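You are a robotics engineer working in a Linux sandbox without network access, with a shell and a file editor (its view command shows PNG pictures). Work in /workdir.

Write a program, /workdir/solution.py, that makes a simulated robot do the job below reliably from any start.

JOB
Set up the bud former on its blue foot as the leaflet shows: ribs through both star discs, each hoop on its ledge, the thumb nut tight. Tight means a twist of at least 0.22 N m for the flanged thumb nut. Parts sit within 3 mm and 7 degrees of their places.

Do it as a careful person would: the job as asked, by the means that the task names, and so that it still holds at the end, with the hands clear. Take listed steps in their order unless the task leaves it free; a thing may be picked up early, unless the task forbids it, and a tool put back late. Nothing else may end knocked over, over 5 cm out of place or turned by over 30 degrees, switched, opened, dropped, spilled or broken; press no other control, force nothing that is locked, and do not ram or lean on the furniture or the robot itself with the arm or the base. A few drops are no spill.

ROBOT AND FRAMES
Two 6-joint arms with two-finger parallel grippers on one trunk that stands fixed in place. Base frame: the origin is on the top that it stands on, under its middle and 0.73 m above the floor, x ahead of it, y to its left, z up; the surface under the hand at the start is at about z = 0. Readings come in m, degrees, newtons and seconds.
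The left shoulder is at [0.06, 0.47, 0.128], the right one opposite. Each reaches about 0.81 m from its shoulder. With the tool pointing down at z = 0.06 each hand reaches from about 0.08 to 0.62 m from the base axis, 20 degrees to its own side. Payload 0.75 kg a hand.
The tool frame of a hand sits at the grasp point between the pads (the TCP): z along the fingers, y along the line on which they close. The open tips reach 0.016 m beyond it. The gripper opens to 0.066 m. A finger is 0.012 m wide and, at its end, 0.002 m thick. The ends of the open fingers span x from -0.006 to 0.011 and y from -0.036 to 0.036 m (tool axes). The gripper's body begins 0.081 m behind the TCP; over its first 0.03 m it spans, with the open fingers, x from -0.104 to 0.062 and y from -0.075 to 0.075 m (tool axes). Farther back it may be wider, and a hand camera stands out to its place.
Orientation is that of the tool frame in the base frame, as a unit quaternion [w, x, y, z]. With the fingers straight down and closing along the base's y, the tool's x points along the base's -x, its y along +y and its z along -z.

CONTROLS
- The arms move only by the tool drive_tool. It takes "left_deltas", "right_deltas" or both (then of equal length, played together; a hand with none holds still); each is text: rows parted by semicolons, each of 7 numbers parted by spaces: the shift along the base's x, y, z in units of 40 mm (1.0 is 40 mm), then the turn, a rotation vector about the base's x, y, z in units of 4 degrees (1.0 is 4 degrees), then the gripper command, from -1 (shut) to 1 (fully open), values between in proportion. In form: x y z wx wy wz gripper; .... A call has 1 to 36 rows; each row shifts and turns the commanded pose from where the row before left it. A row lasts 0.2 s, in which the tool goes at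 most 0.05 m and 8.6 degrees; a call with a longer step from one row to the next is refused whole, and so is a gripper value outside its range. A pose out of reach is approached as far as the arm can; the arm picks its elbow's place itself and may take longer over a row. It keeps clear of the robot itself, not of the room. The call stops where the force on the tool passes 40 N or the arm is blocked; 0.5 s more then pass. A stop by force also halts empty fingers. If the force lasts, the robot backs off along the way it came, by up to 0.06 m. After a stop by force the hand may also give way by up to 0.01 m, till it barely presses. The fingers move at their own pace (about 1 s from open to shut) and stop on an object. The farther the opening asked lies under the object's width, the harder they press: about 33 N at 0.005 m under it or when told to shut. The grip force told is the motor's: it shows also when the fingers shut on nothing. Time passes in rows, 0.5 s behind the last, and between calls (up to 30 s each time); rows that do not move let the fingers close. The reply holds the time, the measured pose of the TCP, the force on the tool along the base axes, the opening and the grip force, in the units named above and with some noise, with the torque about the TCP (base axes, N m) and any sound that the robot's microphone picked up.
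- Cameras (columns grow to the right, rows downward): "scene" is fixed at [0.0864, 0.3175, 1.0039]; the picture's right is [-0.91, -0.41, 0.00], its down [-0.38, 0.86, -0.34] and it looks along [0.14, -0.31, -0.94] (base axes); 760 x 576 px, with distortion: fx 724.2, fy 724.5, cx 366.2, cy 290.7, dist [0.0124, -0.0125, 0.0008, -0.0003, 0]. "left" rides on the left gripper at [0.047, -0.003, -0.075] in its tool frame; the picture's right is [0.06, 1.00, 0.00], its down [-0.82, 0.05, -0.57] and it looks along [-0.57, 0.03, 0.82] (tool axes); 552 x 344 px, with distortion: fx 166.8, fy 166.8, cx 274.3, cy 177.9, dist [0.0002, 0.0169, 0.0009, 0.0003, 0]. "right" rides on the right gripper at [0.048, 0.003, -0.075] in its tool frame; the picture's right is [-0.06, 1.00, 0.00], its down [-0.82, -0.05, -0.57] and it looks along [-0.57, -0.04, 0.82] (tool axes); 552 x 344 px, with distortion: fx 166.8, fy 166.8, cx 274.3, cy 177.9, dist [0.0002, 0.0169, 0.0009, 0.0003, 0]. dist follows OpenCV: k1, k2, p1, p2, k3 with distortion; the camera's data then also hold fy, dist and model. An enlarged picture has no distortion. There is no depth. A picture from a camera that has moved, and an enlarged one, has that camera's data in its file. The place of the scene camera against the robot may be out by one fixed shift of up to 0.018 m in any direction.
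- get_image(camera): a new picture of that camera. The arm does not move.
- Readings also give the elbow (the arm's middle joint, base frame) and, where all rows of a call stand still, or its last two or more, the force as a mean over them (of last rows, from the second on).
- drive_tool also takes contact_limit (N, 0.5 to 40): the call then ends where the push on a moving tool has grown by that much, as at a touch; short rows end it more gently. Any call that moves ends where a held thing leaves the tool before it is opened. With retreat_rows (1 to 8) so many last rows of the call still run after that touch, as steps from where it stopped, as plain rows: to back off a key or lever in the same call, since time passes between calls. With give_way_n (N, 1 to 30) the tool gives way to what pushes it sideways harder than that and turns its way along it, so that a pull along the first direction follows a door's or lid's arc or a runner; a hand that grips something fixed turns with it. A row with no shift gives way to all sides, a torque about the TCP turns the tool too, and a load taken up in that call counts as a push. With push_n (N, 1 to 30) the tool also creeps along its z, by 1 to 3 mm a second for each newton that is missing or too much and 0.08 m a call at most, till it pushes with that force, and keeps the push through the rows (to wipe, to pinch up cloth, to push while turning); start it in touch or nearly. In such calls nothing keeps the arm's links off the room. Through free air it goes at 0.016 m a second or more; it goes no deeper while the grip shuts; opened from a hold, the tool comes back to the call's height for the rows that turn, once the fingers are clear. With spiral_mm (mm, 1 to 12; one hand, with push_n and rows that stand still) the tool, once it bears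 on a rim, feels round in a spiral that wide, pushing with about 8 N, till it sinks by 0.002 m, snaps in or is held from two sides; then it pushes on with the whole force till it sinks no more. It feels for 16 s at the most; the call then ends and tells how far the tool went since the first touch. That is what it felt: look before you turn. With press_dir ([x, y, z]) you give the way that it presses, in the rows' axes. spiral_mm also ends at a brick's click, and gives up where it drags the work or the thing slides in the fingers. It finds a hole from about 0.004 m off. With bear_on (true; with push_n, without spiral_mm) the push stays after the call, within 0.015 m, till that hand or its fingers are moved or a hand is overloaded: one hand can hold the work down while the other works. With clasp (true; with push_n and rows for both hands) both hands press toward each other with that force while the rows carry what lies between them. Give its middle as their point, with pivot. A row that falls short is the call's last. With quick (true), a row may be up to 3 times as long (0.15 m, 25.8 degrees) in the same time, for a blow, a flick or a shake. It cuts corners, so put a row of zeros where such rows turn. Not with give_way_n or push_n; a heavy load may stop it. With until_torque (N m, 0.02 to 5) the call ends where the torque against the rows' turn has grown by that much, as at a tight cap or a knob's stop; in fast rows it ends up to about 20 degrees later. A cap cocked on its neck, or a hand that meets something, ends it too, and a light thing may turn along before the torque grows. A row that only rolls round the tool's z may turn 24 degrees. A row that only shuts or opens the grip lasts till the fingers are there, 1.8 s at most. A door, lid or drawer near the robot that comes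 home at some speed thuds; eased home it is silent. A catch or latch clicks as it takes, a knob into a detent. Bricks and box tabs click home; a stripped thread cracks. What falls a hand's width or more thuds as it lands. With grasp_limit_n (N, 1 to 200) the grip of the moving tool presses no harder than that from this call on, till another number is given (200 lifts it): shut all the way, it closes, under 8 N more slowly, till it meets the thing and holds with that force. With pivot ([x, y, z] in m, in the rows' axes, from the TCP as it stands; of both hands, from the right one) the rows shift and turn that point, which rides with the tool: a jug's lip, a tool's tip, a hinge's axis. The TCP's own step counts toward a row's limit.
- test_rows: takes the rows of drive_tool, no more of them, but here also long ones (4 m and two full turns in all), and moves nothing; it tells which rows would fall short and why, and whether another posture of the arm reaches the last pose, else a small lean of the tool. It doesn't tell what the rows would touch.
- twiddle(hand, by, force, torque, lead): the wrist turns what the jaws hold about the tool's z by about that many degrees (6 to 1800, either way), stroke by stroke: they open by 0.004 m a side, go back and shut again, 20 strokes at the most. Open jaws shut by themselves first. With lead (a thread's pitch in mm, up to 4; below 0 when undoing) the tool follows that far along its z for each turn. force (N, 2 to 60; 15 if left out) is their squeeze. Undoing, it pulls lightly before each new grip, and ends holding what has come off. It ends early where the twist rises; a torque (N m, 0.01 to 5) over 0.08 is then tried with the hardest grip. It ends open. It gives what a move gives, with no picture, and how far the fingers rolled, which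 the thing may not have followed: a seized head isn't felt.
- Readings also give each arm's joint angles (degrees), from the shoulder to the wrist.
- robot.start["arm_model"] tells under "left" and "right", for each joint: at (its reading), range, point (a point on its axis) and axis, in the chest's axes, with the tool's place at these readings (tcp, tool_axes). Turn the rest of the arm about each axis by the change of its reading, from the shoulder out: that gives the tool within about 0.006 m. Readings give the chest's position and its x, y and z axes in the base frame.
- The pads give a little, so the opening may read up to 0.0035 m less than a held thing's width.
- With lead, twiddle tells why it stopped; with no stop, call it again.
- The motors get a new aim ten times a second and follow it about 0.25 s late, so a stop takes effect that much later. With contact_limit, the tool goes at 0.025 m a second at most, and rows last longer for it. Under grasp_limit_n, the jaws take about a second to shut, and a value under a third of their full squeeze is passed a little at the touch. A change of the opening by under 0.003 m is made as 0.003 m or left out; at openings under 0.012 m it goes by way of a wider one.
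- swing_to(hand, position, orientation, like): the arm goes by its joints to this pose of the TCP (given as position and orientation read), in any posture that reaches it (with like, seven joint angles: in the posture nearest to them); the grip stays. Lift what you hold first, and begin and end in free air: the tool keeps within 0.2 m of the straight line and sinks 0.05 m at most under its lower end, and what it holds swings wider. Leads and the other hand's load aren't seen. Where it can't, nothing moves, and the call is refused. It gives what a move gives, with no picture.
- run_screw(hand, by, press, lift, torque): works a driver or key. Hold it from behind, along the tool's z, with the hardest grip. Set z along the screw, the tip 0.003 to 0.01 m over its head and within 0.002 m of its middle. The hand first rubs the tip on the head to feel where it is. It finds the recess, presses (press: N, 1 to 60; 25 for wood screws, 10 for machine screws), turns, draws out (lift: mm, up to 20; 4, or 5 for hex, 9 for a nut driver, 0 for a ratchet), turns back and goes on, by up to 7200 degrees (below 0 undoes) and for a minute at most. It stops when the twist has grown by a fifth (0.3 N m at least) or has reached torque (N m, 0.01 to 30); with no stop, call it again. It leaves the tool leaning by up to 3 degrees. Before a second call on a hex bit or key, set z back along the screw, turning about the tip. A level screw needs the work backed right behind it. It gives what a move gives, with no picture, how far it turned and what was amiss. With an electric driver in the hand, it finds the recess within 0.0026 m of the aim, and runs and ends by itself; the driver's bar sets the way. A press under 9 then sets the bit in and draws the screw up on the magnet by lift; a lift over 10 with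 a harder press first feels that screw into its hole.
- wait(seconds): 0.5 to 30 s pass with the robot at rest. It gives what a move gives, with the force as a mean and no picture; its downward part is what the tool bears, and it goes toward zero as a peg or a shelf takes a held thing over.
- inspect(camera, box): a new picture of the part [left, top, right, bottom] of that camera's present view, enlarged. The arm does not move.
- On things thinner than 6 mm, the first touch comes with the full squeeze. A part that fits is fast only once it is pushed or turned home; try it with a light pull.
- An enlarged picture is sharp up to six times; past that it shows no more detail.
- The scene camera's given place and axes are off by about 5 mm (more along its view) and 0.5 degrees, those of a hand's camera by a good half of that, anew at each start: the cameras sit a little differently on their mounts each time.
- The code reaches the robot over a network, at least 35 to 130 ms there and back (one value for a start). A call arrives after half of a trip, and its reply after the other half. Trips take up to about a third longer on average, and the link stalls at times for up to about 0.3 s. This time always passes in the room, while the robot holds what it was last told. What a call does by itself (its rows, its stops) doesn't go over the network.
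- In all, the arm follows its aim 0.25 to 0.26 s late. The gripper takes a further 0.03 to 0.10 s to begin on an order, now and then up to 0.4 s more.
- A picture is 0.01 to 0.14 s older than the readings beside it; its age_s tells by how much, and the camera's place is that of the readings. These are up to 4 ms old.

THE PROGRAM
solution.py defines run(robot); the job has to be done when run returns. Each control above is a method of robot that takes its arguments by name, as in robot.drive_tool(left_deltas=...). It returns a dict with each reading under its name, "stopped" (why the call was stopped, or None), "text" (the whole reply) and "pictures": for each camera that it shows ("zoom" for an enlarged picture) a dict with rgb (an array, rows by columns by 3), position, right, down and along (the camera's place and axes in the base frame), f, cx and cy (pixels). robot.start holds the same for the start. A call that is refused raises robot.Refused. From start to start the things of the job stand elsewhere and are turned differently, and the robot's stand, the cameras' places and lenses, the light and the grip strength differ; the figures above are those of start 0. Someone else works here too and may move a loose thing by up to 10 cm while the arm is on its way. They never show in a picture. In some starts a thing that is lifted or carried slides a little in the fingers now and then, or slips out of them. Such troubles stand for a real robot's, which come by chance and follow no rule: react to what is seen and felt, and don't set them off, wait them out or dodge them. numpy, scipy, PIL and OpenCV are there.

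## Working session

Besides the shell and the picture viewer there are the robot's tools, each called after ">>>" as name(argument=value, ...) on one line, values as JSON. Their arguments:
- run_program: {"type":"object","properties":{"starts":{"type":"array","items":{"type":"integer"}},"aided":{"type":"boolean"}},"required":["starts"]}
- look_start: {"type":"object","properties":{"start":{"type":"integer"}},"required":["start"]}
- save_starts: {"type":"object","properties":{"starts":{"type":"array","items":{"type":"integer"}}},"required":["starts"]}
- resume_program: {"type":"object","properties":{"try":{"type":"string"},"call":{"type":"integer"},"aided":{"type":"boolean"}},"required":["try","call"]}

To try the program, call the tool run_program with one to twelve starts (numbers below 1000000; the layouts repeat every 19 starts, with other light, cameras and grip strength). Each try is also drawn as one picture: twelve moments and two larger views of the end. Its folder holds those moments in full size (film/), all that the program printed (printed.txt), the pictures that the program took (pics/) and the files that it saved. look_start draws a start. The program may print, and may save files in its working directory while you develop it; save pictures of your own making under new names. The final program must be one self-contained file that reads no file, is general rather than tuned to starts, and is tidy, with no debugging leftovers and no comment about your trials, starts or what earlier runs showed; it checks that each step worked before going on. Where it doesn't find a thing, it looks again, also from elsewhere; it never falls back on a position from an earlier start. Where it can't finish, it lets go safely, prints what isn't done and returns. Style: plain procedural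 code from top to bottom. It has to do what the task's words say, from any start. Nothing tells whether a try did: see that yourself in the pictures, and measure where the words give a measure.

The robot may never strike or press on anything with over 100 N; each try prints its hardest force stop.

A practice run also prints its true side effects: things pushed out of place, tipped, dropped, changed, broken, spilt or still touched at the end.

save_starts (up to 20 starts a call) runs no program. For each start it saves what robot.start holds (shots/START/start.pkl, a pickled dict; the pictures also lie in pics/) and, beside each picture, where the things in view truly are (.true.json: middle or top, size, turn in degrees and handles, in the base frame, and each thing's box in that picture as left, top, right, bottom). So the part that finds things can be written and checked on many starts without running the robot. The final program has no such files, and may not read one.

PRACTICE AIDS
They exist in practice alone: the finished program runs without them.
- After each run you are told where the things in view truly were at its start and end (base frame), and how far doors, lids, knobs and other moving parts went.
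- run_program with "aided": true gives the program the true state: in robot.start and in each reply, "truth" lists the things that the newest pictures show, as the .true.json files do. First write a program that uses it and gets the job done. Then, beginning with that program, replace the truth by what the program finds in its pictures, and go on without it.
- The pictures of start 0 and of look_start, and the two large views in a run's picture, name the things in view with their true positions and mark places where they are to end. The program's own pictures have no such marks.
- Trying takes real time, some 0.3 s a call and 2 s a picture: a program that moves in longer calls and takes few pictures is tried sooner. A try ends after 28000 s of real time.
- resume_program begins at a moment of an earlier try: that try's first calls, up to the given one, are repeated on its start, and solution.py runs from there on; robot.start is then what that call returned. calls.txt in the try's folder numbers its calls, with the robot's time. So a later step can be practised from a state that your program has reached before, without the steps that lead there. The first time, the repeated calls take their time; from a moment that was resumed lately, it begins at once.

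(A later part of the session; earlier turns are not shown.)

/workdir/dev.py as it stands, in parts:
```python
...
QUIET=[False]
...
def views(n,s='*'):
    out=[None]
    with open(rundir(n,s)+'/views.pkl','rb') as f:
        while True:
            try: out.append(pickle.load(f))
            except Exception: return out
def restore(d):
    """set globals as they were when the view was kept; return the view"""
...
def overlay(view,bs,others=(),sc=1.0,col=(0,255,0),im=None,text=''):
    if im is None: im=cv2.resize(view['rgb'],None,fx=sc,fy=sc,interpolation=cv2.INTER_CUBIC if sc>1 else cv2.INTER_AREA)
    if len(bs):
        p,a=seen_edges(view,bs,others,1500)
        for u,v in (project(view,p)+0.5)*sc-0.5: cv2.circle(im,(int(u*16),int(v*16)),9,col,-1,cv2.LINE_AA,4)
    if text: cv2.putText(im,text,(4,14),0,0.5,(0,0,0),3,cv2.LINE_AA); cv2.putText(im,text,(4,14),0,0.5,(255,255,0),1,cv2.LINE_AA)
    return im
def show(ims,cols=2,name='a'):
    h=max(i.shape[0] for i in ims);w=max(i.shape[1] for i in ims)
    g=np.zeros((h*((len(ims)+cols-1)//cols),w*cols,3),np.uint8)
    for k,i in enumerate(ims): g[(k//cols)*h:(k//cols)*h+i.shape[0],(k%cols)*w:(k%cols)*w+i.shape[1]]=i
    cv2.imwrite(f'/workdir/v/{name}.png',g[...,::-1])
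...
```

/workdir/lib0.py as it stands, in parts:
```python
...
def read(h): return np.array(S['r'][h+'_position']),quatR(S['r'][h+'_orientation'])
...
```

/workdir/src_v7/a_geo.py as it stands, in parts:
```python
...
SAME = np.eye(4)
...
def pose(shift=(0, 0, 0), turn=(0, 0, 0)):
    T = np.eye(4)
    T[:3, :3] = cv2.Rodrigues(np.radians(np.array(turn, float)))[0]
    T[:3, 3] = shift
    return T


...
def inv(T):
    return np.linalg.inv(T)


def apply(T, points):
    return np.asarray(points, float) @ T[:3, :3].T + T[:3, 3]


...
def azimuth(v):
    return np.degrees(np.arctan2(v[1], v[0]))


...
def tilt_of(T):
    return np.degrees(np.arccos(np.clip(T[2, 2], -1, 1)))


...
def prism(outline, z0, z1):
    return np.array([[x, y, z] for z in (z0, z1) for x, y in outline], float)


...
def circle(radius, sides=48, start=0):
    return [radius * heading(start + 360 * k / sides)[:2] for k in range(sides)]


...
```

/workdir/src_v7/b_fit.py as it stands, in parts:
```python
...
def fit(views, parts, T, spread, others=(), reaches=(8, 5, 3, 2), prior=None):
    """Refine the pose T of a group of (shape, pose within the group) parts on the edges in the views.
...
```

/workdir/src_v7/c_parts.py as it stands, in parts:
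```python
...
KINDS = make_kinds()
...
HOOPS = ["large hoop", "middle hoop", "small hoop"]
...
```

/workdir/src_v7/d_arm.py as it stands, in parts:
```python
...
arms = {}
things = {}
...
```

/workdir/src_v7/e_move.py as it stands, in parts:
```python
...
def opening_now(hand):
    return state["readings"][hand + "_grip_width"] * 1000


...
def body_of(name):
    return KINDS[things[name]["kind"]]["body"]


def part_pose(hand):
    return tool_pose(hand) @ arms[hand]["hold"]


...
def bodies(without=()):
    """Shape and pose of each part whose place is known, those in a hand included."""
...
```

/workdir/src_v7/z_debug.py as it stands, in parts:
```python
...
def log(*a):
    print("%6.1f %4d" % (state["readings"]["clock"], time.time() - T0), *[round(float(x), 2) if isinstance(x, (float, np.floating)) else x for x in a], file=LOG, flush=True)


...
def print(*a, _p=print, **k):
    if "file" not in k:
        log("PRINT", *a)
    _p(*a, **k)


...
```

```bash
cd /workdir; cat lg.sh; for s in 152 154; do echo == $s; grep -n "PLAN large" runs/030_start$s/log.txt | head -1; awk '/PLAN large hoop/{f=1} f' runs/030_start$s/log.txt | grep -v "cand\|survey" | cut -c1-150 | head -52; done
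```

```text
#!/bin/bash
# lg.sh run start [from [to]] : compact log
grep -v -E " pic |^  |Traceback|CHECKPOINT| cal | cand " runs/$(printf %03d $1)_start$2/log.txt | awk -v a=${3:-0} -v b=${4:-99999} '$1>=a && $1<=b {$1=int($1); $2=""; print}' | sed -E 's/(\.[0-9])[0-9]([] ])/\1\2/g; s/(\.[0-9])[0-9]([] ])/\1\2/g; s/\[ /[/g; s/ \]/]/g; s/ +/ /g' | cut -c1-170
== 152
733:1071.5 1594 PLAN large hoop 1.89 ('right', 4, 15, array([ 2.5 , 72.48, 11.11]))
1071.5 1594 PLAN large hoop 1.89 ('right', 4, 15, array([ 2.5 , 72.48, 11.11]))
1091.8 1611 pic 252 sight 0.69 large hoop
1091.8 1611 see large hoop 0.69 [ 0.04 -0.85  1.47 -0.12 -0.59  0.38]
1095.4 1613 land [-0.68 -0.58 -0.21] [ 0.19 -0.02 -0.22]
1095.4 1614 pic 253 sight 0.68 large hoop
1095.4 1614 see large hoop 0.68 [-0.28  0.15 -0.01  0.33  0.01 -9.89]
1097.9 1616 land [-0.62 -0.78 -0.18] [-0.18 -0.13 -0.05]
1098.9 1618 shut 3.4 27.0 [-0.71  0.45 -0.47  0.06  0.13  0.16]
1108.9 1635 PLACE large hoop right drop 8 158.15
1108.9 1637 pic 254 lifted 
1120.1 1654 foot 0.8 [ 1.19 -0.72  0.07  0.3   0.23  0.03]
1120.1 1654 pic 255 foot 0.8 foot
1124.9 1669 foot 0.79 [-0.48  0.54 -0.18  0.08 -0.02  0.07]
1124.9 1669 pic 256 foot 0.79 foot
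1126.5 1674 land [-0.13  0.05 -0.81] [ 0.05 -0.11  0.13]
1128.4 1679 TROUBLE the right hand was stopped: stopped in row 5 (right hand): the held thing left the tool; the commanded pose is now the measured on
1134.4 1686 foot 0.71 [-0.19  0.09 -0.57 -0.23  0.15  0.29]
1134.4 1686 pic 257 foot 0.71 foot
1134.4 1686 pic 258 sight 0.36 large hoop
1134.4 1686 SET large hoop 0.36 [ 3.55  1.49 -2.49 -1.78 -0.7   0.78]
1134.4 1687 foot 0.72 [-0.08  0.06  0.   -0.   -0.    0.08]
1134.4 1687 pic 259 foot 0.72 foot
1134.4 1691 pic 260 sight 0.6 large hoop
1134.4 1691 SET large hoop 0.64 [  1.14  -2.06   0.97 -54.75   9.48  18.56]
1134.4 1691 PRINT Mishap: the large hoop is not in its place
1134.4 1695 pic 261 mishap 
1144.7 1702 refoot 0.8 [ 0.82 -0.11  0.73  0.24  0.12 -0.23]
1144.7 1702 pic 262 refoot 0.8 foot
1144.7 1708 PLAN large hoop 4.88 ('left', 4, 33, array([ 2.5 , 75.76,  9.64]))
1165.3 1727 pic 263 sight 0.43 large hoop
1165.3 1727 see large hoop 0.43 [ 4.51  3.2  -2.86 -0.19  0.11 -0.85]
1171.3 1732 PRINT Mishap: the large hoop is not where it was
1171.3 1734 pic 264 mishap 
1183.3 1747 refoot 0.79 [-0.1   0.23  0.62  0.21  0.13  0.03]
1183.3 1747 pic 265 refoot 0.79 foot
1183.3 1749 foot 0.77 [-0.71 -0.58  0.64 -0.02  0.17  0.02]
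1183.3 1749 pic 266 foot 0.77 foot
1183.3 1749 pic 267 sight 0.35 large hoop
1183.3 1749 SET large hoop 0.33 [ 1.31  2.16 -0.22  0.61  0.79 -0.06]
1183.3 1750 foot 0.8 [ 0.01 -0.03 -0.05  0.01 -0.01  0.02]
1183.3 1750 pic 268 foot 0.8 foot
1183.3 1753 pic 269 sight 0.45 large hoop
1183.3 1753 SET large hoop 0.49 [  6.88   1.44  33.76 -43.06  16.22   1.13]
1343.6 1929 PRINT Mishap: the large hoop is nowhere to be seen
1343.6 1933 pic 297 mishap 
1351.6 1940 refoot 0.81 [ 0.66 -0.02  0.84  0.17  0.18 -0.14]
1351.6 1940 pic 298 refoot 0.81 foot
1351.6 1942 foot 0.78 [-0.81 -0.35  0.56 -0.03  0.12  0.04]
1351.6 1942 pic 299 foot 0.78 foot
1351.6 1942 pic 300 sight 0.34 large hoop
1351.6 1942 SET large hoop 0.31 [-1.55  4.16  0.23 -0.61  0.43 -0.16]
1351.6 1943 foot 0.8 [ 0.03  0.01 -0.21  0.   -0.    0.  ]
== 154
728:1143.3 1720 PLAN large hoop 2.12 ('right', 4, 15, array([ 2.5 , 72.48, 11.11]))
1143.3 1720 PLAN large hoop 2.12 ('right', 4, 15, array([ 2.5 , 72.48, 11.11]))
1172.4 1744 pic 242 sight 0.75 large hoop
1172.4 1744 see large hoop 0.75 [ 0.16 -0.34  0.42  0.03 -0.51  0.33]
1176.0 1748 land [-1.12  0.31 -2.63] [ 0.22 -0.49 -0.02]
1176.0 1749 pic 243 sight 0.71 large hoop
1176.0 1749 see large hoop 0.71 [ 0.07 -0.05  0.65 -0.45 -0.04 50.  ]
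1179.0 1752 land [-0.22 -0.48 -0.18] [ 0.06 -0.07 -0.1 ]
1180.2 1754 shut 3.5 23.7 [-0.21  0.15 -0.2  -0.17  0.12  0.1 ]
1190.3 1770 PLACE large hoop right drop 8 157.65
1190.3 1772 pic 244 lifted 
1203.0 1797 foot 0.78 [ 0.08 -0.06  0.58  0.08  0.1   0.09]
1203.0 1797 pic 245 foot 0.78 foot
1206.7 1808 TROUBLE the right hand was stopped: stopped in row 12 (right hand): the held thing left the tool; the commanded pose is now the measured o
1212.7 1815 foot 0.69 [ 0.06  1.04 -2.4   0.08 -0.15 -0.04]
1212.7 1815 pic 246 foot 0.69 foot
1212.7 1815 pic 247 sight 0.42 large hoop
1212.7 1815 SET large hoop 0.4 [ 0.09 -4.17 -4.72 -0.46  0.06  0.76]
1212.7 1816 foot 0.68 [ 0.09  0.09  0.24  0.04 -0.05 -0.03]
1212.7 1816 pic 248 foot 0.68 foot
1212.7 1819 pic 249 sight 0.48 large hoop
1212.7 1819 SET large hoop 0.51 [ -0.61  -8.2   -4.48 -21.92 -24.82 136.38]
1212.7 1819 PRINT Mishap: the large hoop is not in its place
1212.7 1823 pic 250 mishap 
1223.0 1831 refoot 0.78 [ 0.38 -0.2  -0.03  0.07  0.14  0.11]
1223.0 1831 pic 251 refoot 0.78 foot
1223.0 1833 foot 0.73 [ 1.31  0.28  0.99 -0.01 -0.13  0.08]
1223.0 1833 pic 252 foot 0.73 foot
1223.0 1833 pic 253 sight 0.3 large hoop
1223.0 1833 SET large hoop 0.28 [-0.55  0.93 -1.13 -0.01  1.08  0.15]
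1223.0 1834 foot 0.73 [ 0.07  0.05 -0.37  0.01 -0.04 -0.08]
1223.0 1834 pic 254 foot 0.73 foot
1223.0 1838 pic 255 sight 0.35 large hoop
1223.0 1838 SET large hoop 0.37 [ -9.84  -1.2   -5.   -34.    -3.97  57.75]
1378.8 2008 PRINT Mishap: the large hoop is nowhere to be seen
1378.8 2012 pic 283 mishap 
1386.5 2018 refoot 0.79 [-1.57 -0.36 -0.08  0.12  0.07 -0.08]
1386.5 2018 pic 284 refoot 0.79 foot
1386.5 2020 foot 0.75 [-0.72 -0.23  0.62 -0.05  0.15  0.07]
1386.5 2020 pic 285 foot 0.75 foot
1386.5 2021 pic 286 sight 0.31 large hoop
1386.5 2021 SET large hoop 0.31 [ 1.72 -3.31 -0.32  0.28  0.26 -0.62]
1386.5 2022 foot 0.74 [-0.08 -0.13  0.23 -0.02 -0.03  0.04]
1386.5 2022 pic 287 foot 0.74 foot
1386.5 2025 pic 288 sight 0.36 large hoop
1386.5 2025 SET large hoop 0.35 [  -0.82   -2.62    7.33    0.94   61.33 -130.01]
1410.2 2083 PLAN large hoop inf None
1410.2 2083 PRINT Mishap: no hand can take the large hoop
1410.2 2109 pic 292 mishap 
1446.4 2117 refoot 0.8 [ 1.05 -0.1   0.21  0.05  0.04  0.1 ]
1446.4 2117 pic 293 refoot 0.8 foot
1446.4 2162 PLAN large hoop inf None
1446.4 2162 PRINT Mishap: no hand can take the large hoop
```

```bash
cd /workdir && cat sv.py; python3 sv.py 30 152 3 0.75 253n 254n 255n 256n 261n 260n && cp v/a.png v/b.png && python3 sv.py 30 154 3 0.75 243n 244n 245n 246n 250n 251n
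```

```text
from dev import *
# sv.py run start cols scale idx...   (overlay of known things; idx with 'n' suffix: none)
n,s,cols,sc=int(sys.argv[1]),sys.argv[2],int(sys.argv[3]),float(sys.argv[4]); V=views(n,s); ims=[]
for a in sys.argv[5:]:
    d=V[int(a.rstrip('n'))]; v=restore(d)
    if 'name' in d['info'] and 'T' in d['info']:
        nm=d['info']['name']; bs=[(body_of(nm),d['info']['T'])]; oth=bodies([nm])
    else: bs=bodies(); oth=[]
    ims.append(overlay(v,[] if a.endswith('n') else bs,oth+v['fingers'],sc=sc*552/v['rgb'].shape[1],text=a+' '+d['tag']))
show(ims,cols)
```

View /workdir/v/b.png

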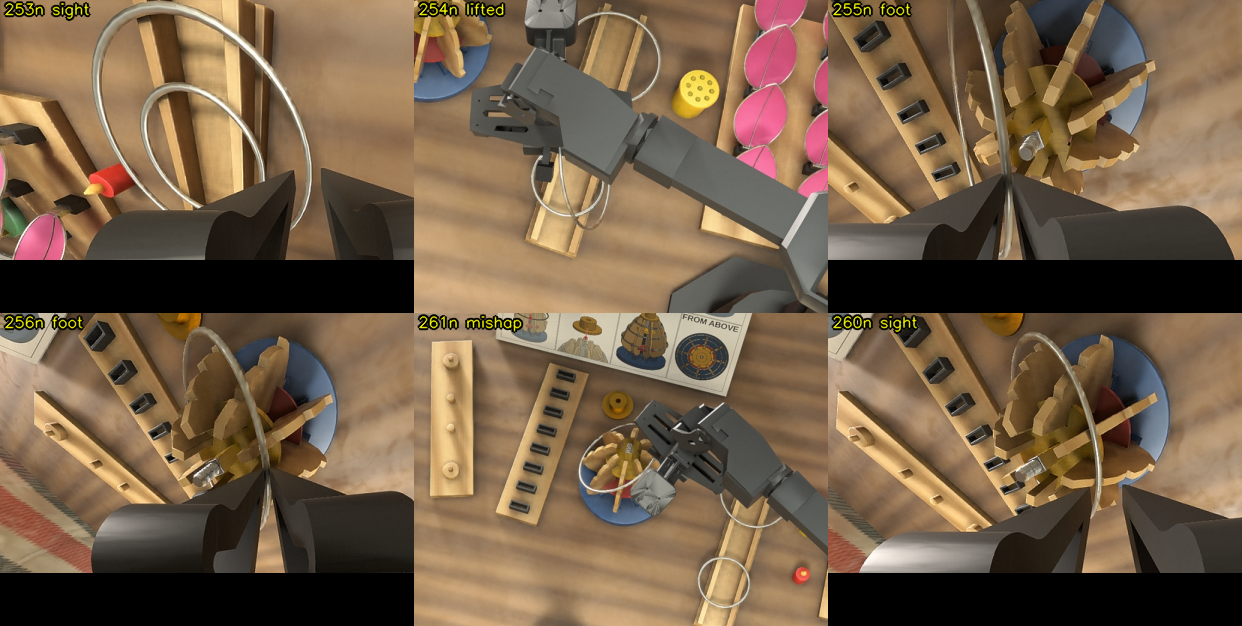

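View /workdir/v/a.png

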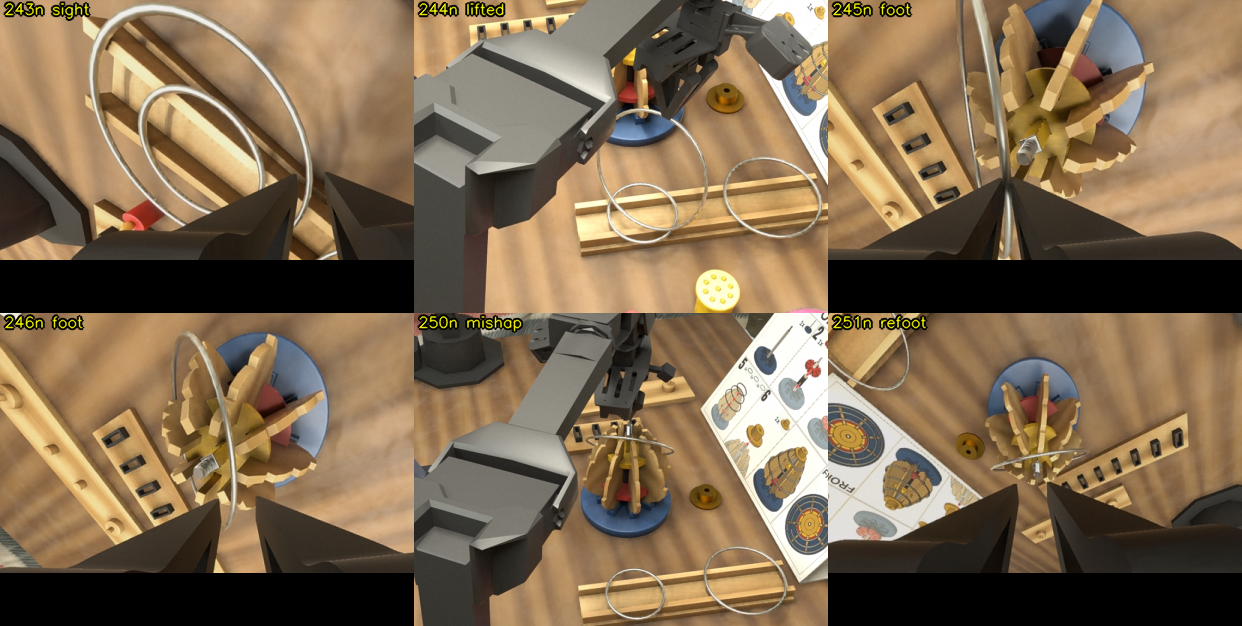

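```bash
cd /workdir && cat > t65.py <<'E'
from dev import *
QUIET[0]=True
ims=[]
for a in sys.argv[1:]:
    r,s=map(int,a.split(',')); V=views(r,s); out=[]; seen={}
    for i,d in enumerate(V):
        if d is None or d['tag']!='foot': continue
        h=[h for h in d['arms'] if d['arms'][h]['load'] in HOOPS]
        if not h: continue
        h=h[0]; v=restore(d); n=arms[h]['load']; R=KINDS[n]['radius']; T=part_pose(h)
        seen[n]=seen.get(n,0)+1
        if seen[n]>2: continue
        res=[]
        for ang in range(-10,101,5):
            P=T@pose(R*Y,ang*X)@pose(-R*Y)
            res.append((fit([v],[(body_of(n),SAME)],P,(1,1,1,2,2,.1),[],(4,3,2))[1],ang,P))
        sh,ang,P=max(res,key=lambda r:r[0])
        G=inv(arms[h]['hold'])
        out.append('%s%d:%d(%.2f)'%(n[0],seen[n],ang,sh)+(' F%.0f w%.1f G%s|'%(d['readings'][h+'_finger_force'],opening_now(h),np.round(G[:2,2]*57).astype(int)) if seen[n]==1 else ''))
        if n[0]=='l' and seen[n]==1: ims.append(overlay(v,[(body_of(n),P)],v['fingers'],sc=.55,text='%d %d'%(s,ang)))
    print(s,' '.join(out),flush=True)
show(ims,4)
E
python3 t65.py 28,114 28,122 28,126 29,136 29,140 29,142 29,143 29,145 29,146 30,170 30,161 30,155 30,152 30,153 30,154 30,156
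```

```text
114 l1:55(0.58) F22 w3.0 G[  0 -15]| l2:45(0.52) m1:40(0.71) F22 w3.0 G[  0 -23]| m2:60(0.60) s1:-10(0.59) F22 w3.3 G[  0 -31]| s2:0(0.63)
122 l1:45(0.58) F31 w2.9 G[  0 -15]| l2:45(0.48) m1:5(0.85) F31 w3.2 G[  0 -23]| m2:0(0.58) s1:-5(0.75) F31 w3.2 G[  0 -23]| s2:0(0.73)
126 l1:5(0.70) F33 w2.6 G[  0 -23]| l2:-10(0.44) m1:5(0.78) F33 w2.6 G[  0 -31]| m2:0(0.61) s1:0(0.63) F33 w3.0 G[  0 -31]| s2:0(0.68)
136 l1:25(0.72) F30 w2.6 G[  0 -23]| l2:35(0.55) m1:0(0.80) F30 w3.2 G[  0 -23]| m2:5(0.69) s1:0(0.66) F30 w3.2 G[  0 -31]| s2:0(0.69)
140 l1:10(0.60) F32 w2.6 G[  0 -15]| l2:20(0.49) m1:5(0.54) F31 w3.2 G[  0 -23]| m2:0(0.47) s1:0(0.58) F31 w3.2 G[  0 -23]| s2:0(0.60)
142 l1:5(0.78) F34 w3.2 G[  0 -15]| l2:5(0.71) m1:5(0.76) F34 w3.2 G[  0 -23]| m2:5(0.68) s1:-5(0.69) F33 w3.2 G[  0 -31]| s2:0(0.72)
143 l1:-5(0.81) F33 w3.0 G[  0 -23]| l2:5(0.76) m1:0(0.60) F33 w2.7 G[  0 -23]| m2:0(0.69) s1:0(0.66) F33 w3.0 G[  0 -23]| s2:0(0.61)
145 l1:10(0.79) F31 w2.6 G[  0 -23]| l2:0(0.56) m1:-5(0.56) F31 w3.1 G[  0 -31]| m2:0(0.65) s1:0(0.73) F31 w3.1 G[  0 -31]| s2:0(0.74)
146 l1:45(0.52) F28 w3.1 G[  0 -15]| l2:40(0.53) m1:5(0.52) F28 w3.1 G[  0 -23]| m2:0(0.57) s1:0(0.72) F28 w3.1 G[  0 -23]| s2:5(0.75)
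170 l1:50(0.59) F26 w3.1 G[  0 -15]| l2:40(0.56) m1:0(0.61) F26 w3.1 G[  0 -23]| m2:0(0.45) s1:0(0.65) F26 w3.4 G[  0 -23]| s2:5(0.67)
161 l1:75(0.57) F25 w3.0 G[  0 -15]| l2:40(0.59) m1:65(0.58) F25 w3.0 G[  0 -23]| m2:65(0.61) s1:0(0.81) F25 w3.3 G[  0 -23]| s2:0(0.71)
155 l1:60(0.76) F21 w3.1 G[  0 -15]| l2:40(0.53) m1:40(0.55) F21 w3.1 G[  0 -23]| m2:40(0.63) s1:0(0.71) F21 w3.4 G[  0 -23]| s2:0(0.61)
152 l1:0(0.54) F27 w3.1 G[  0 -15]| l2:40(0.56)
153 l1:50(0.56) F33 w2.9 G[  0 -15]| l2:45(0.51) m1:5(0.80) F33 w2.6 G[  0 -23]| m2:0(0.54) s1:0(0.68) F33 w3.2 G[  0 -23]| s2:0(0.66)
154 l1:70(0.48) F24 w2.9 G[  0 -15]|
156 l1:0(0.75) F33 w2.4 G[  0 -15]| l2:5(0.52) m1:0(0.76) F33 w2.6 G[  0 -23]| m2:0(0.73) s1:0(0.70) F33 w3.2 G[  0 -23]| s2:0(0.68)
```

View /workdir/v/a.png

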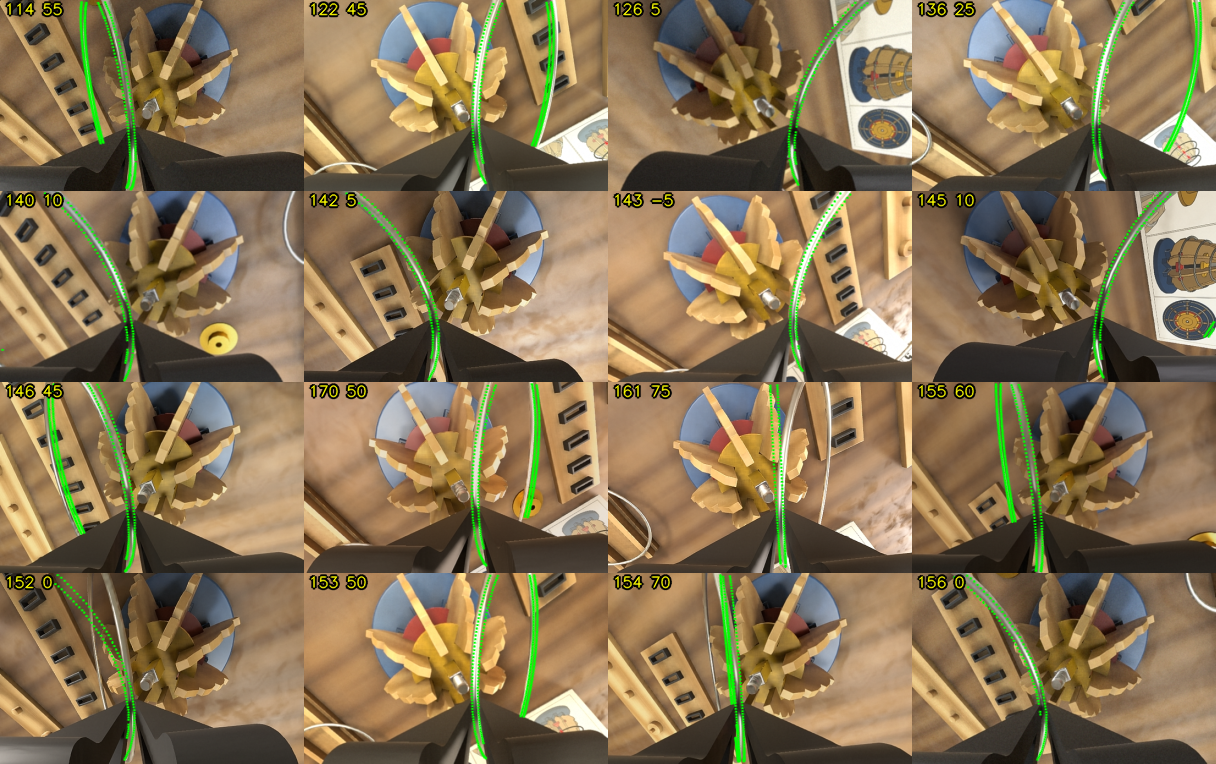

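```bash
cd /workdir && cat > t66.py <<'E'
from dev import *
QUIET[0]=True
ims=[]
for r,s,ids in ((30,152,(255,256,260)),(30,154,(245,246)),(30,161,None),(30,155,None)):
    V=views(r,s)
    if ids is None: ids=[i for i,d in enumerate(V) if d and d['tag']=='foot' and any(a['load']=='large hoop' for a in d['arms'].values())][1:2]
    for i in ids:
        d=V[i]; v=restore(d); n='large hoop'; R=69.5; h=v['camera']
        if arms[h]['load']: hold=arms[h]['hold']; T=part_pose(h); last=T
        else: T=last
        F=d['info']['T'] if d['tag']=='foot' else things['foot']['T']; things['foot']['T']=F
        res=[]
        for ang in range(30,81,3):
          for dz in (0,-3) if arms[h]['load'] else (0,-10,-20):
           for dy in (0,) if arms[h]['load'] else (0,-10,-20,-30):
            P=T@pose((0,R+dy,dz),ang*X)@pose(-R*Y)
            res.append(fit([v],[(body_of(n),SAME)],P,(4,4,4,4,4,.1),bodies([n]),(5,3,2))[:2])
        P,sh=max(res,key=lambda r:r[1])
        A=pose(F[:3,3],(0,0,azimuth(T[:3,0]))); L=inv(A)@P
        ring=apply(L,prism(circle(R,360),0,0)); lo,hi=ring[ring[:,2].argmin()],ring[ring[:,2].argmax()]
        print(s,i,'%.2f'%sh,'tilt %.0f'%tilt_of(L),'low',lo,'high',hi,'grasp',apply(inv(A)@T,R*Y),opening_now(h))
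        ims.append(overlay(v,[(body_of(n),P)],bodies([n])+v['fingers'],sc=.85,text='%d %d'%(s,i)))
show(ims,3)
E
python3 t66.py
```

```text
152 255 0.63 tilt 59 low [  4.34 -71.96  80.5 ] high [  4.79  -0.44 199.68] grasp [  1.16   0.67 206.07] 3.1
152 256 0.78 tilt 42 low [  2.5  -66.63  66.6 ] high [ -1.88  37.08 159.05] grasp [ -1.15  37.3  163.44] 3.1
152 260 0.78 tilt 39 low [  0.15 -70.86  54.8 ] high [  0.59  37.79 141.5 ] grasp [ -1.45  37.34 164.01] 13.899999999999999
154 245 0.72 tilt 63 low [  2.44 -63.58  74.3 ] high [  2.31   0.02 197.9 ] grasp [  0.04   2.5  208.17] 2.9
154 246 0.42 tilt 71 low [  5.87 -43.68  58.38] high [  4.33   2.64 189.43] grasp [ -0.31   3.48 210.57] 14.1
161 248 0.71 tilt 43 low [ -1.05 -64.86  73.73] high [ -1.15  36.92 168.41] grasp [  0.14  35.9  164.49] 3.0
155 240 0.69 tilt 42 low [  2.85 -67.95  68.59] high [  0.01  35.66 161.21] grasp [  0.17  35.46 163.46] 3.1
```

View /workdir/v/a.png

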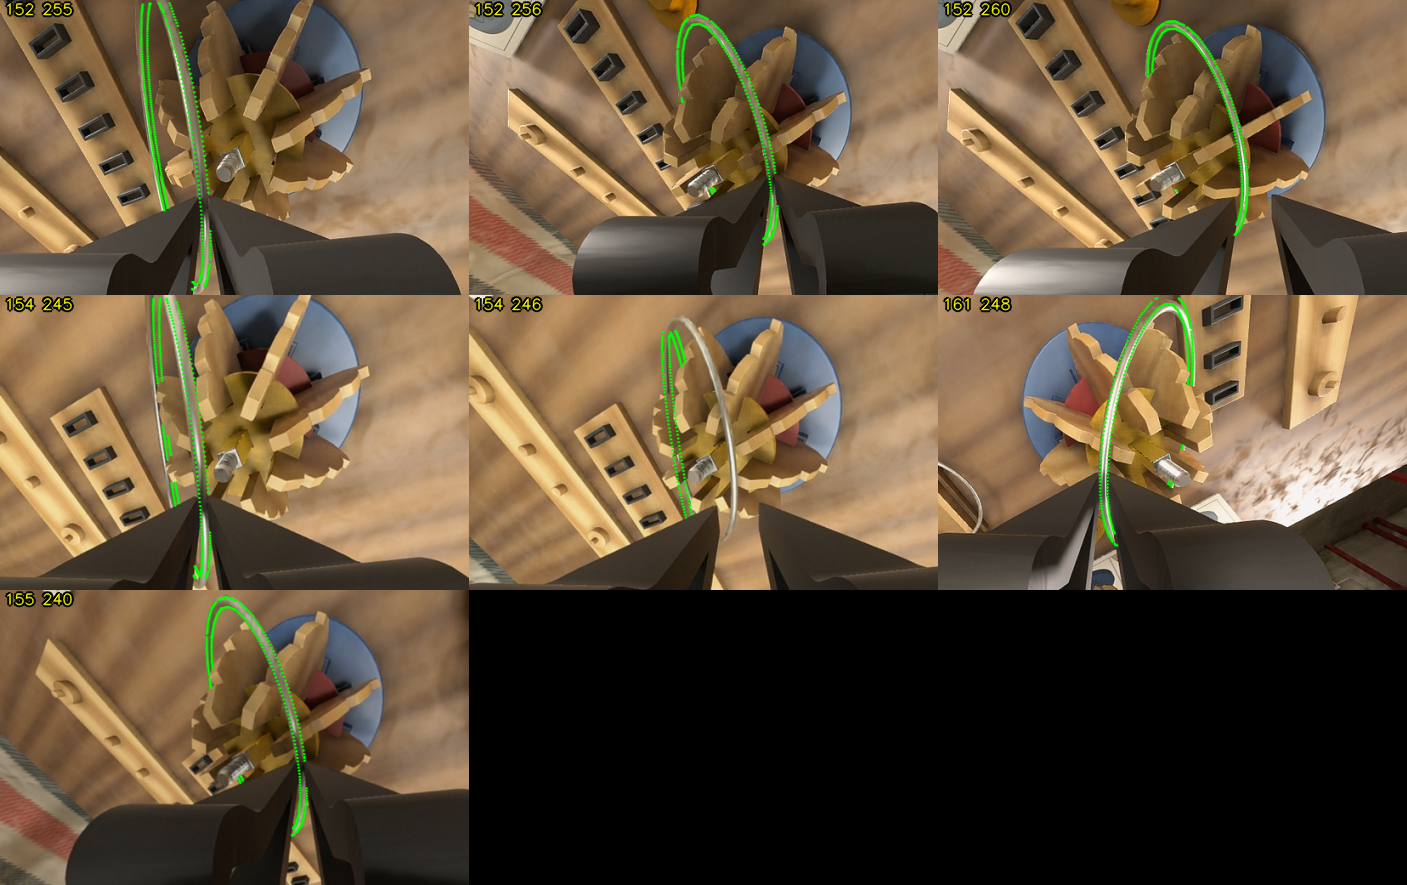

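```bash
cd /workdir; for s in 161 153 168; do echo == $s; t=$(grep "Mishap" runs/030_start$s/log.txt | head -1 | awk '{print int($1)}'); ./lg.sh 30 $s $((t-32)) $((t+30)) | cut -c1-150; done
```

```text
== 161
1154 see large hoop 0.8 [0.7 -0.5 0.6 -0.0 0.3 0.0]
1158 land [0.0 -0.6 -0.7] [-0.0 -0.0 -0.0]
1158 see large hoop 0.8 [0.6 -0.0 -0.2 0. -0.2 -20.0]
1160 land [-1.5 0.5 0.3] [0.0 -0.1 -0.1]
1164 land [-0.8 -1.0 -1.1] [-0.0 0. -0.0]
1165 shut 3.3 24.7 [-1.0 0.3 -1.4 0.0 -0. 0.0]
1175 PRINT Mishap: the right hand was stopped: stopped in row 5 (right hand): the held thing left the tool; the commanded pose is now the measured one
1186 refoot 0.8 [0.2 0.1 0.6 -0.0 -0.1 -0.0]
1199 PLAN large hoop 2.2 ('right', 4, 15, array([-2.5 , 72.48, 11.1]))
== 153
310 see wide disc 0.9 [0.9 0.5 0.1 0.0 0.2 0.0]
314 land [-0.0 -0.8 -0.8] [-0.3 -0.0 0.0]
314 see wide disc 0.9 [0.0 0.0 0.1 -0.4 -0.0 -89.9]
316 land [-0.6 -1.1 -0.5] [-0.2 -0.3 0.0]
320 land [-0.7 -0.2 -0.6] [-0.2 -0.0 -0.1]
322 shut 52.5 33.0 [-0.9 -0.4 -0.1 -0.0 0.1 -0.0]
322 square wide disc [0.9 0.3]
325 hold 0 0.9 [0.0 0.0 0.0 -0.3 -0.1 0.0] 52.5
325 PLACE wide disc left drop 0 -89.65
333 PRINT Mishap: the left hand was stopped: stopped in row 32 (left hand): the held thing left the tool; the commanded pose is now the measured one
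346 refoot 0.8 [0.1 -0.4 -0.3 -0.0 -0.0 -0.7]
346 refoot2 [-0.3 -0.6 -0.3 -0.2 0.0 -0.1]
346 foot 0.9 [-0.0 -0.2 -0.0 -0.0 0.0 -0.1]
346 SET wide disc 0.2 [-3.3 -0.9 -1.7 -1.2 -0.1 -0.3]
346 foot 0.9 [0.0 0.1 -0.3 0.1 -0.0 0.0]
346 SET wide disc 0.2 [-0.8 -0.3 0.3 0.6 -0.8 1.1]
== 168
361 down [-0.0 0.2 0.8 0.0 0.0 -0.2]
361 hold 0 0.8 [0.0 -0.0 -0.1 -0.2 -0.2 -0.1] 22.4
367 foot 0.8 [-0.1 0.7 0.3 0.0 0.1 -0.4]
367 SET long sleeve 0.9 [-0.1 -2.1 -0.7 -0.2 -0.1 0.5]
367 PLAN narrow disc 0.8 ('left', np.float64(41.61235893242431), 30, array([-0. , -32.67, 15.6]))
376 see narrow disc 0.9 [-0.3 1.2 0.2 0.0 0.1 0.1]
379 land [1.7 -1.2 1.0] [0.0 0.0 -0.0]
379 see narrow disc 0.9 [0.1 -0.0 -0.2 0.5 -0.0 -179.9]
382 land [-0.2 0.9 -0.1] [0.0 -0.0 0.2]
383 shut 39.9 29.0 [-0.8 0.0 -0.3 0.0 0.1 -0.2]
383 square narrow disc [0.8 0.3]
386 hold 0 0.9 [-0.2 -0.1 -0.0 0.5 -0.1 0.7] 39.9
386 PLACE narrow disc left drop 0 179.34
391 PRINT Mishap: the left hand was stopped: stopped in row 17 (left hand): the held thing left the tool; the commanded pose is now the measured one
404 refoot 0.8 [-0.0 -0.5 -1.3 0.2 -0.0 -1.2]
404 refoot2 [-0.7 -0.9 0.2 -0.1 0.0 0.1]
404 foot 0.9 [-0.1 -0.4 0.1 0.1 -0.1 -1.8]
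404 SET narrow disc 0.2 [-0.2 -1.3 -0.8 0.2 -0.2 0.3]
404 foot 0.8 [-0.0 -0.0 0.1 0.0 -0.0 -0.0]
404 SET narrow disc 0.2 [1.4 -1.8 40.7 -0.5 -0.4 0.1]
```

```bash
cd /workdir && cat > t67.py <<'E'
import glob,re,numpy as np
for f in sorted(glob.glob('runs/02[6-9]*/log.txt')+glob.glob('runs/03*/log.txt')):
    out=[]; part=''; prev=''
    L=open(f).read().split('\n')
    for i,l in enumerate(L):
        w=l.split()
        if len(w)<3: continue
        if w[2]=='PLAN': part=w[3]+w[4][0]
        if w[2]=='hold':
            nxt=[x for x in L[i+1:i+6] if len(x.split())>2 and x.split()[2]=='hold' and x.split()[0]==w[0]]
            g=np.array(re.search(r'\[(.*)\]',l).group(1).split(),float)
            if not nxt and (np.abs(g[:3]).max()>2 or np.abs(g[3:]).max()>4) and float(w[4])>0.6 and prev in('shut','square','PLACE','observer','HANDOVER'):
                out.append('%s@%d(%s) %s'%(part,float(w[0]),prev,np.round(g).astype(int)))
            if not nxt: prev='hold'
        elif w[2] in('shut','square','PLACE','entered','hop','down','feed','land','HANDOVER'): prev=w[2]
        if 'left the tool' in l and 'TEXT' not in l: out.append('DROP %s@%d'%(part,float(w[0])))
    print(f.split('/')[1],'; '.join(out)[:330])
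E
python3 t67.py
```

```text
026_start0 
026_start10 
026_start12 
026_start13 
026_start14 
026_start15 
026_start16 
026_start17 
026_start18 
026_start2 
026_start8 
026_start9 
027_start0 narrowd@409(PLACE) [0 0 0 0 4 1]; rib8@470(PLACE) [ 2 -1 -4  0 -1 -1]; rib8@684(HANDOVER) [-1  1 -1  1 -9  0]; rib8@750(shut) [ 1  0  0  0 -6  1]; rib8@854(PLACE) [ 3 -1  0  0 -1  0]; rib7@1164(PLACE) [ 4 -1  3  1  0  0]
027_start12 DROP narrowd@398; rib6@790(PLACE) [ 0 -1 -2  0  0  0]; rib4@952(PLACE) [ 0  1 -2  0 -1  0]
027_start13 wided@440(PLACE) [ 0  2  0  0 -1  0]; largeh@1305(shut) [  5  -1   0 -35   2  -2]; largeh@1334(HANDOVER) [  4  -1   2 -33 -20  -4]; largeh@1430(HANDOVER) [  1  -2   2 -36  -3  -1]; largeh@1512(shut) [  1   0   0 -15   1   1]; largeh@1524(PLACE) [ -2  -3   0 -29 -39  -4]
027_start2 shorts@225(PLACE) [ 0  0  1  0 -6  0]; rib8@479(PLACE) [ 0  0 -3  0  0 -1]; largeh@1193(shut) [  1   0  -1 -14   0   2]; largeh@1209(PLACE) [  1   0   1 -18  25   1]; nutr@1414(shut) [ 0  0 -4  0  0  0]; nutr@1426(PLACE) [-1 -2  0  0  0  0]; DROP nutr@1750; DROP nutr@1750
027_start8 rib8@469(PLACE) [ 4  1  2  0  2 -1]; rib8@726(HANDOVER) [ -1  -1  -2   1 -39   0]; rib6@956(shut) [ 1 -2  1 -1 -4  0]; rib6@1058(PLACE) [-2  1 -1  0  2 -1]; rib6@1203(HANDOVER) [ 0  2  0  0  3 -1]
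027_start9 largeh@1135(shut) [-1  0  0 17  0  1]
028_start114 rib8@509(HANDOVER) [ 3 -1  1 -1  0  0]; rib8@542(HANDOVER) [1 0 0 0 7 0]; rib8@602(PLACE) [-4 -1  5  1  5 -1]; rib7@726(PLACE) [-2  0  0 -1  2 -1]; rib6@806(PLACE) [ 4 -1  2 -3  3  1]
028_start121 shorts@277(PLACE) [ 2  1  0  0 -1  0]; wided@347(PLACE) [-1 -3 -1  0  0  0]; longs@413(PLACE) [ 3 -1 -1  0  0  0]; DROP narrowd@562; rib8@897(HANDOVER) [ 0 -1  0  0 -6 -1]; rib8@923(shut) [ 0 -1  0 -1  4  0]; rib8@1017(shut) [0 1 0 0 5 0]; rib8@1028(HANDOVER) [0 0 0 0 5 0]; rib6@1457(shut) [ 0 -1 -1 -1  7  0]; rib6@1468(HANDOVER
028_start122 rib6@606(PLACE) [-3  1  0  1 -1  0]; rib4@777(PLACE) [-1 -1  5 -1  1 -1]; rib1@997(shut) [ 1 -1  0  0  5  0]; rib1@1011(PLACE) [ 5  1 -1  0  0 -1]
028_start124 
028_start126 rib7@560(PLACE) [0 0 4 0 6 0]; DROP nut4@1666; DROP nut4@1666; DROP nut4@1735; DROP nut4@1735; DROP nut4@1803; DROP nut4@1803
028_start127 rib8@662(HANDOVER) [-2 -1 -1  0  0  0]; rib8@719(shut) [ 0 -2  0  0 -5  1]; rib8@783(shut) [-1  0  0  0 -4  0]; rib6@1048(HANDOVER) [-2  0  1  0  7  1]; rib6@1193(HANDOVER) [-1  1  0  0 -6  0]; rib6@1264(shut) [ 0 -2  0 -1 -6  0]
028_start130 
028_start132 
029_start136 narrowd@458(PLACE) [0 0 0 0 5 1]; rib6@687(PLACE) [-1  0  2  0  4  0]
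029_start140 rib8@441(PLACE) [ 2  0 -3  0  0  0]; rib1@1029(PLACE) [ 2  0 -3  0 -2  0]
029_start142 shorts@208(PLACE) [ 1  0  2  0 -3  0]; rib8@459(PLACE) [ 2  0  2  0 -2  0]
029_start143 rib7@517(PLACE) [-4  0  3  1  2  0]; rib4@765(shut) [-1  0 -1  0  5  0]; rib3@863(PLACE) [-6  0  4  0  1  0]; rib2@920(shut) [ 0  0  1  0 -6  1]; rib2@938(PLACE) [-1  0 -2  1  6  1]; rib1@1019(PLACE) [ 6  0 -3 -1  1  0]
029_start145 
029_start146 rib1@1037(PLACE) [ 2  0 -2  0  1  0]
029_start149 rib8@468(PLACE) [-2  0  2 -1 -1  0]
029_start151 rib8@462(PLACE) [ 2  0 -2 -1  0 -1]; rib7@1008(shut) [-2  0 -1 -1  3  0]; rib7@1163(PLACE) [-3  1  2 -3  0  0]; rib1@1554(PLACE) [ 6  0 -2  0 -1  0]
030_start152 rib8@462(PLACE) [ 1  0 -4  0  0  0]; DROP largeh@1128
030_start153 DROP wided@333; wided@454(square) [-1  0 -4  0  0  0]
030_start154 DROP largeh@1206
030_start155 rib8@484(PLACE) [ 1  0 -2  0  0 -1]; rib1@1055(PLACE) [ 0  0  5  0 -1  0]
030_start156 
030_start161 DROP largeh@1175
030_start168 DROP narrowd@391
030_start170 rib8@458(PLACE) [ 1  0 -3  0  0 -1]; rib7@610(PLACE) [-1  0  2  0 -7  0]; rib2@1067(PLACE) [ 1  0  1 -1  5  0]
```

```bash
cd /workdir && grep -h "TEXT" runs/030_start168/log.txt runs/030_start153/log.txt runs/030_start161/log.txt runs/030_start154/log.txt | grep "left the tool" | cut -c1-460; grep -E " pic " runs/030_start168/log.txt | awk '$1>375 && $1<470' | cut -c1-70 | tr '\n' ';'; echo; grep -E " pic " runs/030_start153/log.txt | awk '$1>305 && $1<470' | cut -c1-70 | tr '\n' ';'; cat runs/030_start168/calls.txt | sed -n '160,176p' | cut -c1-200
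```

```text
 376.1  556 pic 51 sight 0.92 narrow disc; 379.7  560 pic 52 sight 0.94 narrow disc; 386.7  570 pic 53 sight 0.93 narrow disc; 391.8  578 pic 54 mishap ; 404.5  593 pic 55 refoot 0.82 foot; 404.5  595 pic 56 refoot2 0.82 foot; 404.5  596 pic 57 foot 0.9 foot; 404.5  596 pic 58 sight 0.2 narrow disc; 404.5  597 pic 59 foot 0.88 foot; 404.5  597 pic 60 sight 0.28 narrow disc; 417.5  609 pic 61 survey ; 420.8  613 pic 62 survey ; 424.1  617 pic 63 survey ; 429.9  625 pic 64 survey ; 434.2  629 pic 65 survey ; 437.9  632 pic 66 survey ; 442.4  636 pic 67 survey ; 446.8  640 pic 68 survey ; 450.7  644 pic 69 survey ; 462.1  653 pic 70 survey ; 466.3  657 pic 71 survey ;
 310.3  463 pic 35 sight 0.95 wide disc; 314.1  466 pic 36 sight 0.94 wide disc; 325.4  478 pic 37 sight 0.97 wide disc; 333.6  491 pic 38 mishap ; 346.8  504 pic 39 refoot 0.85 foot; 346.8  506 pic 40 refoot2 0.85 foot; 346.8  508 pic 41 foot 0.94 foot; 346.8  508 pic 42 sight 0.2 wide disc; 346.8  509 pic 43 foot 0.9 foot; 346.8  509 pic 44 sight 0.21 wide disc; 361.6  521 pic 45 survey ; 365.9  525 pic 46 survey ; 369.3  528 pic 47 survey ; 379.9  539 pic 48 sight 0.96 wide disc; 383.6  543 pic 49 sight 0.93 wide disc; 398.3  557 pic 50 mishap ; 410.5  571 pic 51 refoot 0.84 foot; 410.5  572 pic 52 refoot2 0.84 foot; 410.5  574 pic 53 foot 0.87 foot; 410.5  574 pic 54 sight 0.24 wide disc; 410.5  575 pic 55 foot 0.84 foot; 410.5  575 pic 56 sight 0.24 wide disc; 425.5  589 pic 57 survey ; 428.9  593 pic 58 survey ; 432.3  597 pic 59 survey ; 442.9  610 pic 60 sight 0.92 wide disc; 446.8  615 pic 61 sight 0.94 wide disc; 454.2  624 pic 62 sight 0.91 wide disc; 465.2  637 pic 63 sight 0.93 wide disc; 465.2  638 pic 64 foot 0.85 foot;160 369.1 s drive_tool
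161 376.1 s drive_tool
162 376.2 s inspect
163 379.7 s drive_tool
164 379.8 s inspect
165 382.3 s drive_tool
166 383.7 s drive_tool
167 386.7 s drive_tool
168 386.8 s inspect
169 391.8 s drive_tool
170 391.9 s inspect
171 393.3 s drive_tool
172 394.9 s drive_tool
173 398.4 s drive_tool
174 404.5 s drive_tool
175 404.6 s inspect
176 405.5 s inspect
```

```bash
cd /workdir && python3 sv.py 30 168 3 0.85 53n 54n 55n 56n 61n 63n && cp v/a.png v/b.png && python3 sv.py 30 153 3 0.85 37n 38n 48n 49n 50n 61n; ./lg.sh 30 153 360 470 | grep -v "foot\|SET" | cut -c1-150
```

```text
369 square wide disc [1.8 2.6]
369 PLAN wide disc 5.2 ('left', np.float64(54.39370088025665), 50, array([-0. , -42.73, 14.1]))
379 see wide disc 0.9 [-0.6 2.4 -0.1 0.2 0.4 0.1]
383 land [-0.1 0.7 0.9] [-0.1 -0.1 -0.0]
383 see wide disc 0.9 [0.2 -0.1 0.2 -13.6 9.2 -88.5]
386 land [-1.4 -0.8 -0.2] [0.2 -0.3 -0.0]
389 land [0.1 -0.5 -0.6] [-0. 0.0 -0.0]
391 shut 0.0 23.2 [-0.8 -0.4 -0.6 0.1 0.2 -0.0]
398 PRINT Mishap: the fingers missed the wide disc
432 square wide disc [1.8 2.6]
432 PLAN wide disc 11.3 ('left', np.float64(54.39370088025665), 10, array([-24.7 , -24.7 , 18.5]))
442 see wide disc 0.9 [0.6 -0.2 -0.0 0.0 0.2 0.0]
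446 land [-1.3 1.9 -0.8] [-0.1 -0.3 0.]
446 see wide disc 0.9 [0.4 0.0 -0.0 -0.3 -0.2 -90.0]
449 land [-0.6 0.0 0.3] [-0.0 -0.1 0.1]
451 shut 52.5 32.4 [-0.0 0.5 -3.2 0.1 0.2 -0.1]
451 square wide disc [0.9 0.3]
454 hold 0 0.9 [-0.5 -0.1 -3.5 0.1 0.1 0.3] 52.5
454 PLACE wide disc left drop 32 -89.89
465 hold 0 0.9 [-0.0 0.0 0.0 0.0 0.2 -0.] 52.5
467 land [-0.3 -0.4 -0.0] [-0.0 -0.2 0.2]
467 feed 32.3 [-0.0 0.4 -32.3 0.0 0.2 -0.2] [4.8 -9.1 3.9]
469 feed 23.7 [0.3 0.7 -23.7 0.0 -0.0 -0.1] [5. -11. 4.7]
```

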